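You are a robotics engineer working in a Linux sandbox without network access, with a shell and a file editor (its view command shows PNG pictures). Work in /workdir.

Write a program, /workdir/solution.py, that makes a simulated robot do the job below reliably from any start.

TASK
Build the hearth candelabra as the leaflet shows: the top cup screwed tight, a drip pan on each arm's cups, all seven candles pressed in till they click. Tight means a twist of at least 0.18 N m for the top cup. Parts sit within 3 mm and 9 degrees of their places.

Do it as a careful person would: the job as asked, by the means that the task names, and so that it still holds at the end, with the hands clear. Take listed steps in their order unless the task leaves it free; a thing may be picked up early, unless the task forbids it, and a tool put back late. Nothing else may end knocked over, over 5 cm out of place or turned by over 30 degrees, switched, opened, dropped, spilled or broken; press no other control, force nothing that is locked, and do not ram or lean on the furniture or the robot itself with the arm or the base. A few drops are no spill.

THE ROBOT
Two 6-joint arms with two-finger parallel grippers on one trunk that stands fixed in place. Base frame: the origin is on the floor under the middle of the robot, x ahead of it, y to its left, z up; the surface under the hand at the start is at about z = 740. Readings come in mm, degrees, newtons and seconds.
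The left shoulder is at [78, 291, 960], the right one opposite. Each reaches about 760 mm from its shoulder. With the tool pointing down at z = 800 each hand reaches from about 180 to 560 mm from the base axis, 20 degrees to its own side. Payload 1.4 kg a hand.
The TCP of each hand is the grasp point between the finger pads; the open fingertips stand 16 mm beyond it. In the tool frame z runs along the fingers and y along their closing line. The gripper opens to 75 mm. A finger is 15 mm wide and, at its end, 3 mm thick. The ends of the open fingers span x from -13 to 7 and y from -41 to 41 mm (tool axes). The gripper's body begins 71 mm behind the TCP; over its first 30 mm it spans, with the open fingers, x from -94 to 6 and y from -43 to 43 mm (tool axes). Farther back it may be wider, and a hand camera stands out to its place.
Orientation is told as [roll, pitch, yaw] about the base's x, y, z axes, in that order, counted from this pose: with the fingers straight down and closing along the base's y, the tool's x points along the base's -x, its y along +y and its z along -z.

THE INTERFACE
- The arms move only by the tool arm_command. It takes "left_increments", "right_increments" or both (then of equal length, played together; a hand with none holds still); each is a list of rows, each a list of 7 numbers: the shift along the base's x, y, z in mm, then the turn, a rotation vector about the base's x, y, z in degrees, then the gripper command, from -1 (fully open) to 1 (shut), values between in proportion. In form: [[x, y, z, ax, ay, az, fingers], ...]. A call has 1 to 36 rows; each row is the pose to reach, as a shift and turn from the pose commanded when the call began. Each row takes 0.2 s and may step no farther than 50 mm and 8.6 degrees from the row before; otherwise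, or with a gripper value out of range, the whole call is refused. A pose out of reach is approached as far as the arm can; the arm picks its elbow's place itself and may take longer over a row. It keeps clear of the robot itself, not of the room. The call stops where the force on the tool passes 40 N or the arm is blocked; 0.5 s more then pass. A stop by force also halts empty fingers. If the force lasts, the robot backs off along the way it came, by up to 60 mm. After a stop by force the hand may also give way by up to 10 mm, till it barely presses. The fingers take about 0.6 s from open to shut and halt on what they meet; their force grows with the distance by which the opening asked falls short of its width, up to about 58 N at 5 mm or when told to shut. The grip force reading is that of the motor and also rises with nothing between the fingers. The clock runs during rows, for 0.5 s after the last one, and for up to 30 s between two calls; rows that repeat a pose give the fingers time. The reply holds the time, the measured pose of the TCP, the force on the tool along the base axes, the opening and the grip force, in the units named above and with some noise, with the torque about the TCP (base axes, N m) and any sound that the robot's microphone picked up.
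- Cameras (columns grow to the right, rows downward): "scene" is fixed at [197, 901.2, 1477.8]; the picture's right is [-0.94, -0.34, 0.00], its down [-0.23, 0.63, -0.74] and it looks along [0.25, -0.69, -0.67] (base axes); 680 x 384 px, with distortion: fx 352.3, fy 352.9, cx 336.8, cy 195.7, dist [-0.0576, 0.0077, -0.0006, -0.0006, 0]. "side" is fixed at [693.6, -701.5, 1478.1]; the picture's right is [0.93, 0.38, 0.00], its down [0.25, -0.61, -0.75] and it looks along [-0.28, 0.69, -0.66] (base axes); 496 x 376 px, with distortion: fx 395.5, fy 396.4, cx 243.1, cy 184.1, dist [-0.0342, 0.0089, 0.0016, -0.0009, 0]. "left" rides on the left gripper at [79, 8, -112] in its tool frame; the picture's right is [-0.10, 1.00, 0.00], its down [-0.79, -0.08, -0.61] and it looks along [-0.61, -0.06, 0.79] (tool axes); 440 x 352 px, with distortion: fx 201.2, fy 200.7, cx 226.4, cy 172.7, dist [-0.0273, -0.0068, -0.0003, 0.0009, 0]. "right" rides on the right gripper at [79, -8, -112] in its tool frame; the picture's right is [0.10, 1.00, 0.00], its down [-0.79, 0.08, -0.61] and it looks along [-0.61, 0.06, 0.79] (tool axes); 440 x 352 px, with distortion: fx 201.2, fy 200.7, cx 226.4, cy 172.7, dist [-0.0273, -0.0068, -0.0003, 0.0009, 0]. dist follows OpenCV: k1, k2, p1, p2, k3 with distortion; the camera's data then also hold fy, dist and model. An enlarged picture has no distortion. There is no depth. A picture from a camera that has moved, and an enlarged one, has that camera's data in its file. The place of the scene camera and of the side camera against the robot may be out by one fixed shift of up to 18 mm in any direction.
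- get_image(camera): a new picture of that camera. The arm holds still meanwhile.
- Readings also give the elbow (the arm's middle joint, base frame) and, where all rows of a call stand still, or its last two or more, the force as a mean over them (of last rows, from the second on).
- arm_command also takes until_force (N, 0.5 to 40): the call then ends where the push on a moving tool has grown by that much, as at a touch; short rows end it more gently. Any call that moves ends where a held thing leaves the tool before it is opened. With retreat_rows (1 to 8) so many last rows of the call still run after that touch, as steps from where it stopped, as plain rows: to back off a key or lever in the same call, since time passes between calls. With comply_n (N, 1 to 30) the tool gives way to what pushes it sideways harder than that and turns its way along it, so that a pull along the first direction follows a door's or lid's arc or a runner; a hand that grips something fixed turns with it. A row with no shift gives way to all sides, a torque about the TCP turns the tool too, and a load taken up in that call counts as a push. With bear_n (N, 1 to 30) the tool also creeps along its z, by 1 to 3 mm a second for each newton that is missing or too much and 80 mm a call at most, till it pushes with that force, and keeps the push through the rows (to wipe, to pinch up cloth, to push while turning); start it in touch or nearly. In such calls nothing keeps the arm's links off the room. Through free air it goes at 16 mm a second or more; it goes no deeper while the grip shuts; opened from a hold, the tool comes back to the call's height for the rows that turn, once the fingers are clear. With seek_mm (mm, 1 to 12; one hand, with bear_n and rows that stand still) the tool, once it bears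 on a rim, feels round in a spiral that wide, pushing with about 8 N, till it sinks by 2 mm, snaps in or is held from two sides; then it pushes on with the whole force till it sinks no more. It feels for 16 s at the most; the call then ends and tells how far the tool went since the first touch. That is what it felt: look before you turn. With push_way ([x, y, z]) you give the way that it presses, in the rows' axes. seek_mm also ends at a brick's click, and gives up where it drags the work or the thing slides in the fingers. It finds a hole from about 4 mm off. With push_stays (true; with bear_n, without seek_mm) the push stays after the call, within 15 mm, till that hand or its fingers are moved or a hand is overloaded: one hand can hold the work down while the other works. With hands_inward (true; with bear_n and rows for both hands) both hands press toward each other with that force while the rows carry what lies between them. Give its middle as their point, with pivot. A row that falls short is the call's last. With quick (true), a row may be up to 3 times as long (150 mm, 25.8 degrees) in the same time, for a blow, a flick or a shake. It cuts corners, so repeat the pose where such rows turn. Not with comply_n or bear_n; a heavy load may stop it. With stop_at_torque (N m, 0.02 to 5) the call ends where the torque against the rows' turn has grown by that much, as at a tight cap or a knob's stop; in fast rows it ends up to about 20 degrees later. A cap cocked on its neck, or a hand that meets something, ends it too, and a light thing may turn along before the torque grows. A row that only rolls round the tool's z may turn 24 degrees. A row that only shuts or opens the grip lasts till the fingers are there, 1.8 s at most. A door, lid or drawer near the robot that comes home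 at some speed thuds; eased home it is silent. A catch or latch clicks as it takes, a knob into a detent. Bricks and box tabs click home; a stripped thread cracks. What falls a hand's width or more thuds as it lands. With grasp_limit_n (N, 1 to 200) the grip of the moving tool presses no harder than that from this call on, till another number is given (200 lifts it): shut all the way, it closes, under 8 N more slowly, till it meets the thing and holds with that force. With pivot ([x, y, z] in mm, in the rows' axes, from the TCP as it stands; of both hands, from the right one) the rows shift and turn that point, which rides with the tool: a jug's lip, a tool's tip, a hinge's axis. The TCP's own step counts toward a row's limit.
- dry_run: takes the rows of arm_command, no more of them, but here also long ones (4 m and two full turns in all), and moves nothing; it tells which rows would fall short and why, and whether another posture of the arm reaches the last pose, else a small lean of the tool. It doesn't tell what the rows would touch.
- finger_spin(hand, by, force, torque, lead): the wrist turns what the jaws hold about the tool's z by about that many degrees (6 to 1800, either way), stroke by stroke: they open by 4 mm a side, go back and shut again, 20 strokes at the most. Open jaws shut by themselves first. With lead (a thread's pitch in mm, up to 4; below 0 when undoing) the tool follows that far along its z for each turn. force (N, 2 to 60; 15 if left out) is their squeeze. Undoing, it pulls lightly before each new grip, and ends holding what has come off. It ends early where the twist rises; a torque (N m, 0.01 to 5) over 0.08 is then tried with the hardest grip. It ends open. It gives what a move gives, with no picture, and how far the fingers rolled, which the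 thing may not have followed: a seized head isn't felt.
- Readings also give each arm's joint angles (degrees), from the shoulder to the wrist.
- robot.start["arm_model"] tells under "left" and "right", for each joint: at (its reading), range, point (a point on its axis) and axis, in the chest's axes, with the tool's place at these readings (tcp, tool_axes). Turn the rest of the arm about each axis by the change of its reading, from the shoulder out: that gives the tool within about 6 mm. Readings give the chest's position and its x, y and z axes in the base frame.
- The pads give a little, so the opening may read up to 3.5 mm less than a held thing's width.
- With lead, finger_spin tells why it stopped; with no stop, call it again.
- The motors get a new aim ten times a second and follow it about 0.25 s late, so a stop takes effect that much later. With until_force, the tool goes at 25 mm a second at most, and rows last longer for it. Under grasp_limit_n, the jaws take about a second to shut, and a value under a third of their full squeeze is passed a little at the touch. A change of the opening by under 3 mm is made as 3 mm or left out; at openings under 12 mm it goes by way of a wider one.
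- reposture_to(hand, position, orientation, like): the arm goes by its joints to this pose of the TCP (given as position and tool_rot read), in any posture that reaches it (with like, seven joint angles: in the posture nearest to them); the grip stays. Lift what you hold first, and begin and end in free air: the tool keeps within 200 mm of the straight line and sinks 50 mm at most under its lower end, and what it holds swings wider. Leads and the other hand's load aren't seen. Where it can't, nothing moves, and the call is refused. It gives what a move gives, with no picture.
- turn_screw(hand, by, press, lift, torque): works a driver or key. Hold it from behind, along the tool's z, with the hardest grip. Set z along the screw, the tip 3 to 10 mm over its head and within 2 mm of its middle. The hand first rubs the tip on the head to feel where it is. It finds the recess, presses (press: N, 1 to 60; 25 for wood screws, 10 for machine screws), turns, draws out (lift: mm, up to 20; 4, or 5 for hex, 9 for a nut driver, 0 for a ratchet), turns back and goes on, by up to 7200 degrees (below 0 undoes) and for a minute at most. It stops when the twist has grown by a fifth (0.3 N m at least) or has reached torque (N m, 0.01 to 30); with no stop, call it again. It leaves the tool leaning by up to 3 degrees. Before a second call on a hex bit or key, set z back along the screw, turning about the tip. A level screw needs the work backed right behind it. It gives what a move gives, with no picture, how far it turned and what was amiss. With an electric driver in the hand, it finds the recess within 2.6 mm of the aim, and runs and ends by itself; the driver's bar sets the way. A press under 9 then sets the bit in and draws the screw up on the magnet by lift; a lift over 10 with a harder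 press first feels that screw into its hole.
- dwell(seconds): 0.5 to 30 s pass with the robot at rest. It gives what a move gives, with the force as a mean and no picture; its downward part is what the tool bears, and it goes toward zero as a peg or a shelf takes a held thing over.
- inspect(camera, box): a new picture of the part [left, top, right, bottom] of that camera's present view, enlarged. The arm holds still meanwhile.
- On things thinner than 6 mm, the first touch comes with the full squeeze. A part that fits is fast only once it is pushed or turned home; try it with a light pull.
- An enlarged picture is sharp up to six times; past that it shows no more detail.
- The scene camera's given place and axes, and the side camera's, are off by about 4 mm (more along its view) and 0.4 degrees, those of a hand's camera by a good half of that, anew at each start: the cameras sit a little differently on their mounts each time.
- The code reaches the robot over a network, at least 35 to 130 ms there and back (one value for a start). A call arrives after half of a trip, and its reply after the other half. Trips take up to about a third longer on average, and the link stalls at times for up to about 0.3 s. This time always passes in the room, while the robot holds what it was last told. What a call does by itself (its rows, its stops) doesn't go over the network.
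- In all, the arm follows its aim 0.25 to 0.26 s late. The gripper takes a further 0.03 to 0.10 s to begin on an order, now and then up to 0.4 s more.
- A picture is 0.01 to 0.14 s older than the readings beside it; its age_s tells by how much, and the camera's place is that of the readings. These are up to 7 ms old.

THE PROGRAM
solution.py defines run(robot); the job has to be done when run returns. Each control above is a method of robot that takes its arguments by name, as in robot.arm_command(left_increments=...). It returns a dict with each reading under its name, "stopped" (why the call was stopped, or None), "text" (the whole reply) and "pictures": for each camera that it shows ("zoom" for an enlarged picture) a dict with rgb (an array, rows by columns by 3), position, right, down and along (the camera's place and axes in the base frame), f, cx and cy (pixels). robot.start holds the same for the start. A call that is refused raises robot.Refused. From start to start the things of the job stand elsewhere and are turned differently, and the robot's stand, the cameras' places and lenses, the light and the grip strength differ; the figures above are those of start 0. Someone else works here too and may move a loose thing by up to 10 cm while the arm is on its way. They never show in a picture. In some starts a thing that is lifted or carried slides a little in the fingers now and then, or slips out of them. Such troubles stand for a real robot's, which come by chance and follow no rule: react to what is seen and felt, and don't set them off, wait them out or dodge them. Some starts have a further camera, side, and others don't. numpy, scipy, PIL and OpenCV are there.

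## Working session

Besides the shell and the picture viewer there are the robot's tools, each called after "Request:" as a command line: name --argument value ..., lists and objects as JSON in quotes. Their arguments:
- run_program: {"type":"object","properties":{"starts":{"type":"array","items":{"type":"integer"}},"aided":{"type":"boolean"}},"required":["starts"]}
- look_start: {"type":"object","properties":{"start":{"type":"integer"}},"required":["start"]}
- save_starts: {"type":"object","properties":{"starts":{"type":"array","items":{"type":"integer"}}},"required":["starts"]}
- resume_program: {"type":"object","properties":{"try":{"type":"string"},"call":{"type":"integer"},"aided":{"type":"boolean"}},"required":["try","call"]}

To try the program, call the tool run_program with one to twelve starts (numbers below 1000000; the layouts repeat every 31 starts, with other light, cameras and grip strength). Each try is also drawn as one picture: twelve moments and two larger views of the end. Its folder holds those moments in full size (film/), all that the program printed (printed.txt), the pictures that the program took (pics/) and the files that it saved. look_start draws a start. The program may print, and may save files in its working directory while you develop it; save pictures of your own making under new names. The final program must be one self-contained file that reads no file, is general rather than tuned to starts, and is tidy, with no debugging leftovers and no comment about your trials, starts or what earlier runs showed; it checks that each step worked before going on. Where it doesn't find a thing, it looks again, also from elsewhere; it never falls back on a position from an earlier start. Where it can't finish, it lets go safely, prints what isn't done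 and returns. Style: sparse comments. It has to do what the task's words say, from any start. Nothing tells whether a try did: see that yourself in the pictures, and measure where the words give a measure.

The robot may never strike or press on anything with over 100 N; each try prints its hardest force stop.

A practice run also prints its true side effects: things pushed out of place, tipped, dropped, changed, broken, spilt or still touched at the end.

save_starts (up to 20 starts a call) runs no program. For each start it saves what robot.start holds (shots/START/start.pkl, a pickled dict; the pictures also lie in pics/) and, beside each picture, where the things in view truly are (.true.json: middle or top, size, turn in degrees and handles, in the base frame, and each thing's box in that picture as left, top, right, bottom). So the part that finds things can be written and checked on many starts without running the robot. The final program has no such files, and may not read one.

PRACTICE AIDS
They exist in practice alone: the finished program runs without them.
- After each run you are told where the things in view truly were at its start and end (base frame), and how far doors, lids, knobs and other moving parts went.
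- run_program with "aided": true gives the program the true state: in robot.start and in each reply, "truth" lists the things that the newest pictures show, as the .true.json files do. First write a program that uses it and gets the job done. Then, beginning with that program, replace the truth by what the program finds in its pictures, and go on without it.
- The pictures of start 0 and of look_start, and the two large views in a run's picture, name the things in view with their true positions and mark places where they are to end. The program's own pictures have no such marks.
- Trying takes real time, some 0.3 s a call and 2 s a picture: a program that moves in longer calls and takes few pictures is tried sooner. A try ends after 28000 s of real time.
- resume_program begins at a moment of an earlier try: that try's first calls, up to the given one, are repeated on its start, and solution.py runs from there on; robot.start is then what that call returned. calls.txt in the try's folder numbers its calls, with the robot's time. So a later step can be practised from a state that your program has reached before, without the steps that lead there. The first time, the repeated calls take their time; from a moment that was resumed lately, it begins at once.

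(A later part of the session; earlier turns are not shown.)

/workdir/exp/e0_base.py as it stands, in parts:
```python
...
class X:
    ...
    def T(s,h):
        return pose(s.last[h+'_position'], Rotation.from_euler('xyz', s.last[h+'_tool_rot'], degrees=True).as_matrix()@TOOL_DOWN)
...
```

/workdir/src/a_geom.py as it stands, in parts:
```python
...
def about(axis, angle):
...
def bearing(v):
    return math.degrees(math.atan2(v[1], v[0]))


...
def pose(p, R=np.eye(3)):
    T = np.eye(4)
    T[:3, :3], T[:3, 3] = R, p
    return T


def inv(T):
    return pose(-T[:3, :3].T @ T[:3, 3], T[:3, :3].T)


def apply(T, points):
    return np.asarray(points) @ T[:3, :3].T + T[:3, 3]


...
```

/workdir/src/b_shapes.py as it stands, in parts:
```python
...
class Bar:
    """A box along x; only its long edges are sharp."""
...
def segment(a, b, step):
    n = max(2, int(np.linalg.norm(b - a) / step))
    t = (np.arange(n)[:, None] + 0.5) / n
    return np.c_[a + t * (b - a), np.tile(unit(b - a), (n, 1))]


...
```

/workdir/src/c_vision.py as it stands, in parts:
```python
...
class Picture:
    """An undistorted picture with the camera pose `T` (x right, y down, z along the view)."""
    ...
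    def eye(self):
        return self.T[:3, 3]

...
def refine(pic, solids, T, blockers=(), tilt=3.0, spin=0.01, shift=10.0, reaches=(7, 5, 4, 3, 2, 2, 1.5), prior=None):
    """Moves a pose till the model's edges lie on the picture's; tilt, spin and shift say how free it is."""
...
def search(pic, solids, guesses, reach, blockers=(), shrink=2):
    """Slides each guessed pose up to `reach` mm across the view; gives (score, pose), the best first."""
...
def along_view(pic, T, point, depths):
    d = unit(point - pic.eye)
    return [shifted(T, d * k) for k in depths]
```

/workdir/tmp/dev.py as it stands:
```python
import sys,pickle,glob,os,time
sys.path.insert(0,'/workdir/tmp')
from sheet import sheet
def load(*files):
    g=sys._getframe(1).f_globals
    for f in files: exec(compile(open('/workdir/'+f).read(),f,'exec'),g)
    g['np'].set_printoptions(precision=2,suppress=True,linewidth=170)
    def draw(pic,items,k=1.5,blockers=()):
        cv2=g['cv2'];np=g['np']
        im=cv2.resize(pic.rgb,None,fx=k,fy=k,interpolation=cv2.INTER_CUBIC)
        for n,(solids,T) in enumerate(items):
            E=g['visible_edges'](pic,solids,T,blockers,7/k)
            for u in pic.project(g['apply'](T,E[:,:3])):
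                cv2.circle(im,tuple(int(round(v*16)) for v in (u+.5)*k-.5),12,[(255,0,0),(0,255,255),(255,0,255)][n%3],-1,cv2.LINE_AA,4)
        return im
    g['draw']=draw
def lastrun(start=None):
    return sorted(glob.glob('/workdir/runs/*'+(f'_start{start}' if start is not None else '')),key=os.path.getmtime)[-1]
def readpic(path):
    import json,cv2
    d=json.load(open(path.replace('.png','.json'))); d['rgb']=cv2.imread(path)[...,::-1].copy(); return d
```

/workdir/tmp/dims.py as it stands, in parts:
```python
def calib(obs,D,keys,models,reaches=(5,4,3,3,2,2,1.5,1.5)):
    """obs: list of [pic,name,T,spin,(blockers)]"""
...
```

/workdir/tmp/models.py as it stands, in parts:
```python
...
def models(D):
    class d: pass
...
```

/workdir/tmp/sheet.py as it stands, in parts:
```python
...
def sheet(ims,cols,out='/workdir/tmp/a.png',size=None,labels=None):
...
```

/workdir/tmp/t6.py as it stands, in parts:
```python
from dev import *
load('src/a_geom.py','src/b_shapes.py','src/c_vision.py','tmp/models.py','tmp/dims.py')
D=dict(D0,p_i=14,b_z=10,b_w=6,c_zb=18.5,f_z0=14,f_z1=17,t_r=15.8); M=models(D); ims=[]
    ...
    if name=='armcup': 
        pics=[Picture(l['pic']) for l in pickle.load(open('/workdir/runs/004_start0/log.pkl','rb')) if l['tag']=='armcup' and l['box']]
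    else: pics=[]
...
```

View /workdir/tmp/a.png

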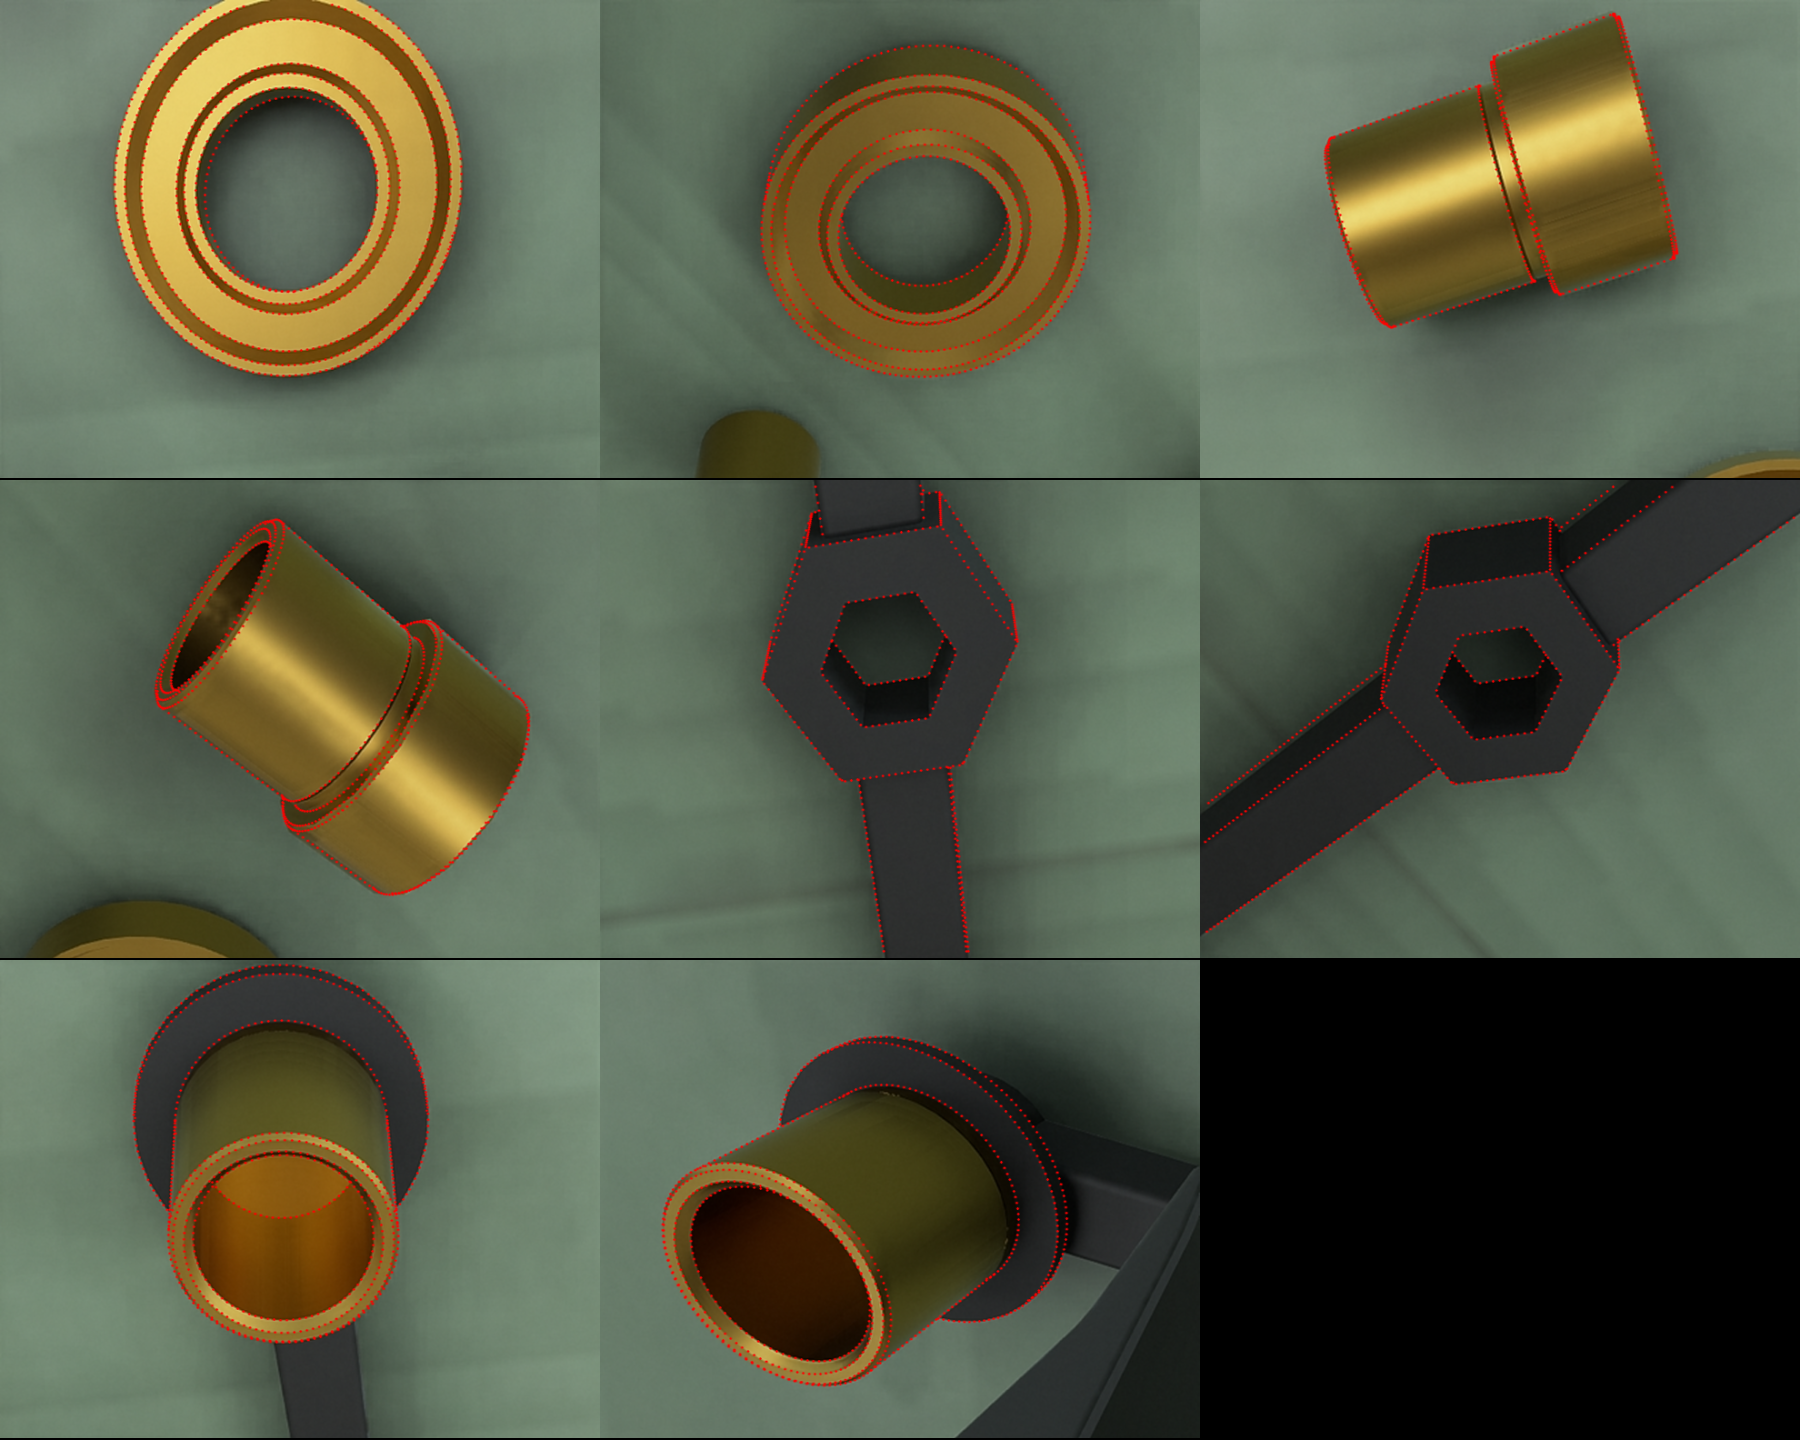

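```bash
cd /workdir/tmp; cat > t7.py <<'E'
from dev import *
load('src/a_geom.py','src/b_shapes.py','src/c_vision.py','tmp/models.py','tmp/dims.py')
L=[l for l in pickle.load(open('/workdir/runs/004_start0/log.pkl','rb')) if l['box'] is not None]
class Placed:
    def __init__(s,solid,T): s.s=solid;s.T=T;s.I=inv(T)
    def contains(s,p): return s.s.contains(apply(s.I,p))
    def bounds(s):
        c=apply(s.T,np.array(list(itertools.product(*zip(*s.s.bounds()))))); return c.min(0),c.max(0)
    def edges(s,eye,step): return [np.c_[apply(s.T,e[:,:3]),e[:,3:]@s.T[:3,:3].T] for e in s.s.edges(apply(s.I,eye),step)]
class Wire:
    def __init__(s,lines): s.l=[np.array(l,float) for l in lines]
    def contains(s,p): return np.zeros(p.shape[:-1],bool)
    def bounds(s): a=np.concatenate(s.l); return a.min(0),a.max(0)
    def edges(s,eye,step): return [segment(a,b,step) for l in s.l for a,b in zip(l,l[1:])]
def mod2(D):
    M=models(D); d=type('d',(),D)
    x,y=d.q_x,d.q_y
    M['rack']=[Bar(-x,x,y,0,d.q_z),Wire([[(s*x,-y,z),(s*x,y,z)] for s in(-1,1) for z in(0,d.q_z)])]+[Placed(M['candle'][0],pose((52*i-78,d.q_p*(j-.5),6))) for i in range(4) for j in(0,1) if (i,j)!=(3,1)]
    for w in (75,37.5,0):
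        M[w]=[Wire([[(p[0],s*(w/2+p[1]),p[2]) for p in l] for s in(-1,1) for l in ([(7,d.g_a,15),(7,d.g_b,-12),(7,d.g_c,-40)],)+(([(-6.5,d.g_d,15),(-21,d.g_e,0),(-41,d.g_f,-22)],[(6,0,d.g_z),(-5.5,0,d.g_z)]) if w>10 else())])]
    return M
D=dict(pickle.load(open('D.pkl','rb')),q_x=104,q_y=52,q_z=28,q_p=52,g_a=3,g_b=7.5,g_c=17,g_d=0,g_e=0,g_f=1,g_z=16,m_h=24,o_z=26,o_z1=34,r_a=6.7,r_z0=146,r_z1=157)
M=mod2(D); obs=[]; ims=[]
for i in(7,8,9):
    pic=Picture(L[i]['pic']); T0=pose((483,116,740),about('z',91))
    S=search(pic,M['foot'],[a for y in(0,30) for a in along_view(pic,T0@pose((0,0,0),about('z',y)),T0[:3,3]+[0,0,160],range(-20,21,5))],30); obs.append([pic,'foot',S[0][1],5]); print(S[0][0],bearing(S[0][1][:3,0]))
D=calib(obs,D,'r_a r_z0 r_z1 r_t m_h m_c o_r o_z o_r1 o_z1'.split(),mod2,reaches=(7,6,5,4,3,3,2,2,1.5))
for o in obs[::2]: ims.append(draw(o[0],[(mod2(D)['foot'],o[2])])); print(o[2][:3,3],bearing(o[2][:3,0]))
pic=Picture(L[10]['pic']); T0=pose((510,-215,740),about('z',-94))
S=search(pic,M['rack'],[T0],30); obs=[[pic,'rack',S[0][1],5]]
D=calib(obs,D,'q_x q_y q_z q_p k_z k_z1'.split(),mod2,reaches=(12,10,7,6,5,4,3,3,2,2,1.5)); ims.append(draw(pic,[(mod2(D)['rack'],obs[0][2])])); print(obs[0][2][:3,3])
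X=pose((79.5,7.8,-112.2),np.array([[-0.0977,0.9952,0],[-0.7871,-0.0773,-0.612],[-0.609,-0.0598,0.7909]]).T)
obs=[]
for i,w in((12,75),(15,37.5),(19,0)):
    pic=Picture(readpic(f'../runs/008_start0/pics/0{i}_zoom.png')); pic.T=X
    obs.append([pic,w,search(pic,M[w],[np.eye(4)],8)[0][1],.3])
for o in obs:
    f=refine(o[0],M[o[1]],o[2],tilt=.3,spin=.3,prior=np.eye(4)); print(f.T[:3,3],f.support); ims.append(draw(o[0],[(M[o[1]],f.T)]))
sheet(ims,3,size=(600,480))
E
python3 t7.py
```

```text
0.23485511923735997 91.0
0.6143130538116305 91.0
0.6297647308071334 91.0
r_a=7.06(0.04) r_z0=147.39(0.29) r_z1=156.07(0.16) r_t=3.87(0.07) m_h=23.21(0.12) m_c=0.17(0.07) o_r=23.86(0.09) o_z=24.82(0.19) o_r1=7.28(0.32) o_z1=32.73(0.29) [0.48 0.72 0.75]
[470.16 125.36 737.07] 91.25816040935295
[486.84 127.43 738.77] 91.1670142782014
q_x=100.13(0.16) q_y=48.03(0.10) q_z=27.57(0.28) q_p=52.06(0.13) k_z=87.38(0.48) k_z1=97.26(0.53) [0.84]
[ 516.56 -207.    736.26]
[ 1.86 -1.   -4.62] 0.5791208148002625
[ 2.66 -1.05 -4.  ] 0.5257456302642822
[-2.08 -1.52 -0.64] 0.4603789746761322
```

View /workdir/tmp/a.png

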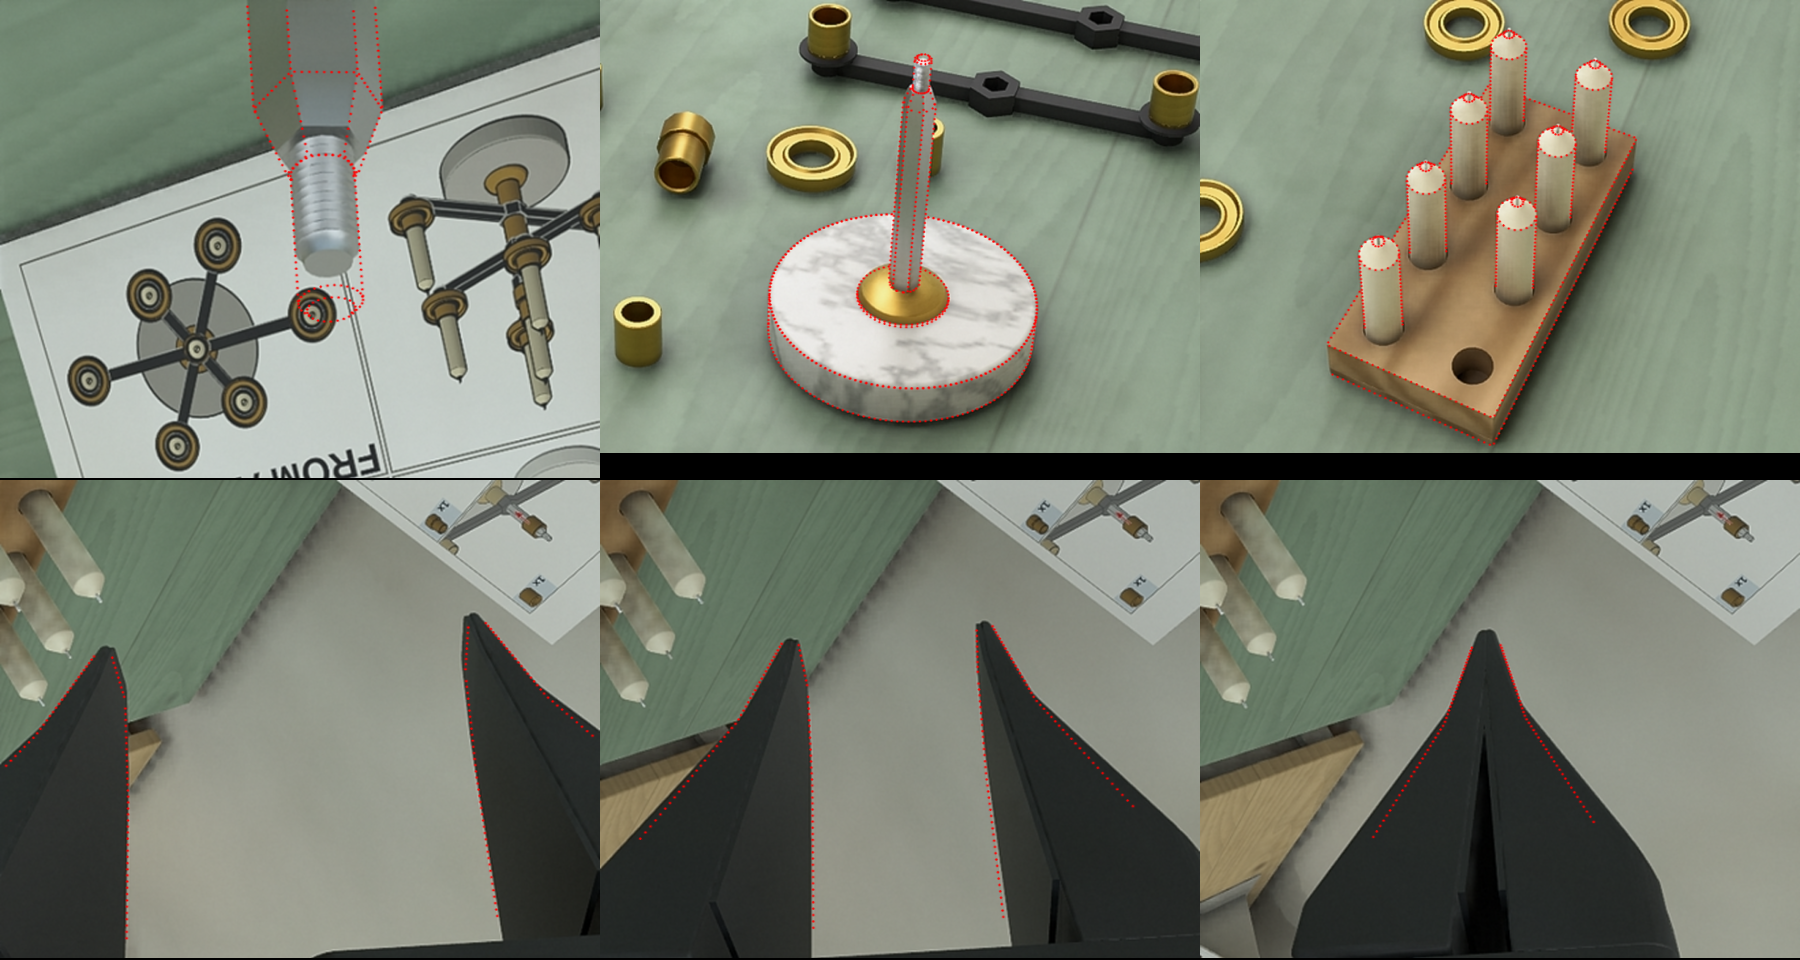

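```bash
cd /workdir && ls -la . src exp tmp runs && cat build.sh
```

```text
.:
total 60
drwxr-xr-x 10 agent agent 4096 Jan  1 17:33 .
drwxr-xr-x 22 root  root  4096 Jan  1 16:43 ..
drwxr-xr-x  2 agent agent 4096 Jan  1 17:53 __pycache__
-rwxr-xr-x  1 agent agent  218 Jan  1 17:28 build.sh
drwxr-xr-x  2 agent agent 4096 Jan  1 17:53 exp
drwxr-xr-x  2 agent agent 4096 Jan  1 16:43 pics
drwxr-xr-x 10 agent agent 4096 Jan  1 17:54 runs
drwxr-xr-x 33 agent agent 4096 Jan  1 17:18 shots
-rw-r--r--  1 agent agent 8838 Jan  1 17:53 solution.py
drwxr-xr-x  2 agent agent 4096 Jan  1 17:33 src
drwxr-xr-x  3 agent agent 4096 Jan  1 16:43 start0
drwxr-xr-x  2 agent agent 4096 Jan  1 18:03 tmp

exp:
total 28
drwxr-xr-x  2 agent agent 4096 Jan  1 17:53 .
drwxr-xr-x 10 agent agent 4096 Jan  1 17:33 ..
-rw-r--r--  1 agent agent 2292 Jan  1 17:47 e0_base.py
-rw-r--r--  1 agent agent 1150 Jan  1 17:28 e1.py
-rw-r--r--  1 agent agent 2543 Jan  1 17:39 e2.py
-rw-r--r--  1 agent agent 1014 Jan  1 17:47 e3.py
-rw-r--r--  1 agent agent 2356 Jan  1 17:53 e4.py

runs:
total 40
drwxr-xr-x 10 agent agent 4096 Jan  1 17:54 .
drwxr-xr-x 10 agent agent 4096 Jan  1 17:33 ..
drwxr-xr-x  4 agent agent 4096 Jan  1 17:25 003_start9
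drwxr-xr-x  4 agent agent 4096 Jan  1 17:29 004_start0
drwxr-xr-x  4 agent agent 4096 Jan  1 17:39 005_start0
drwxr-xr-x  4 agent agent 4096 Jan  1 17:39 005_start31
drwxr-xr-x  4 agent agent 4096 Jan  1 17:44 006_start0
drwxr-xr-x  4 agent agent 4096 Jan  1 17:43 006_start31
drwxr-xr-x  4 agent agent 4096 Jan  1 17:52 007_start0
drwxr-xr-x  4 agent agent 4096 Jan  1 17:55 008_start0

src:
total 32
drwxr-xr-x  2 agent agent 4096 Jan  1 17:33 .
drwxr-xr-x 10 agent agent 4096 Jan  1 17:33 ..
-rw-r--r--  1 agent agent 4187 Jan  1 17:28 a_geom.py
-rw-r--r--  1 agent agent 5083 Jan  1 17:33 b_shapes.py
-rw-r--r--  1 agent agent 7922 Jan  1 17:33 c_vision.py

tmp:
total 16860
drwxr-xr-x  2 agent agent    4096 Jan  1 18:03 .
drwxr-xr-x 10 agent agent    4096 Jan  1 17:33 ..
-rw-r--r--  1 agent agent    1037 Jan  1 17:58 D.pkl
-rw-r--r--  1 agent agent 1942829 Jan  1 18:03 a.png
-rw-r--r--  1 agent agent 2122902 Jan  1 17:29 b.png
-rw-r--r--  1 agent agent  615332 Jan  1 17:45 cam.pkl
-rw-r--r--  1 agent agent    1062 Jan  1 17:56 dev.py
-rw-r--r--  1 agent agent    1726 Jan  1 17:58 dims.py
-rw-r--r--  1 agent agent     738 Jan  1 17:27 kin0.py
-rw-r--r--  1 agent agent 3708511 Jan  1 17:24 m0.png
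-rw-r--r--  1 agent agent 3633190 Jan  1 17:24 m1.png
-rw-r--r--  1 agent agent 3515239 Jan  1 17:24 m2.png
-rw-r--r--  1 agent agent 1637378 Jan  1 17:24 m3.png
-rw-r--r--  1 agent agent    1936 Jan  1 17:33 models.py
-rw-r--r--  1 agent agent     522 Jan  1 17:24 mont.py
-rw-r--r--  1 agent agent     792 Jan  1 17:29 sheet.py
-rw-r--r--  1 agent agent    1073 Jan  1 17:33 t1.py
-rw-r--r--  1 agent agent    2383 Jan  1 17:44 t2.py
-rw-r--r--  1 agent agent    2456 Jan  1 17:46 t3.py
-rw-r--r--  1 agent agent    1236 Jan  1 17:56 t4.py
-rw-r--r--  1 agent agent    1179 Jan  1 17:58 t5.py
-rw-r--r--  1 agent agent    1693 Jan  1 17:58 t6.py
-rw-r--r--  1 agent agent    2867 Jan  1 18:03 t7.py
-rw-r--r--  1 agent agent    1096 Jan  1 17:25 truth.py
#!/bin/bash
# usage: build.sh files...
cd /workdir; python3 - "$@" <<'P'
import sys
open('solution.py','w').write('\n\n'.join(open(f).read().strip('\n')+'\n' for f in sys.argv[1:]))
P
python3 -m py_compile solution.py
```

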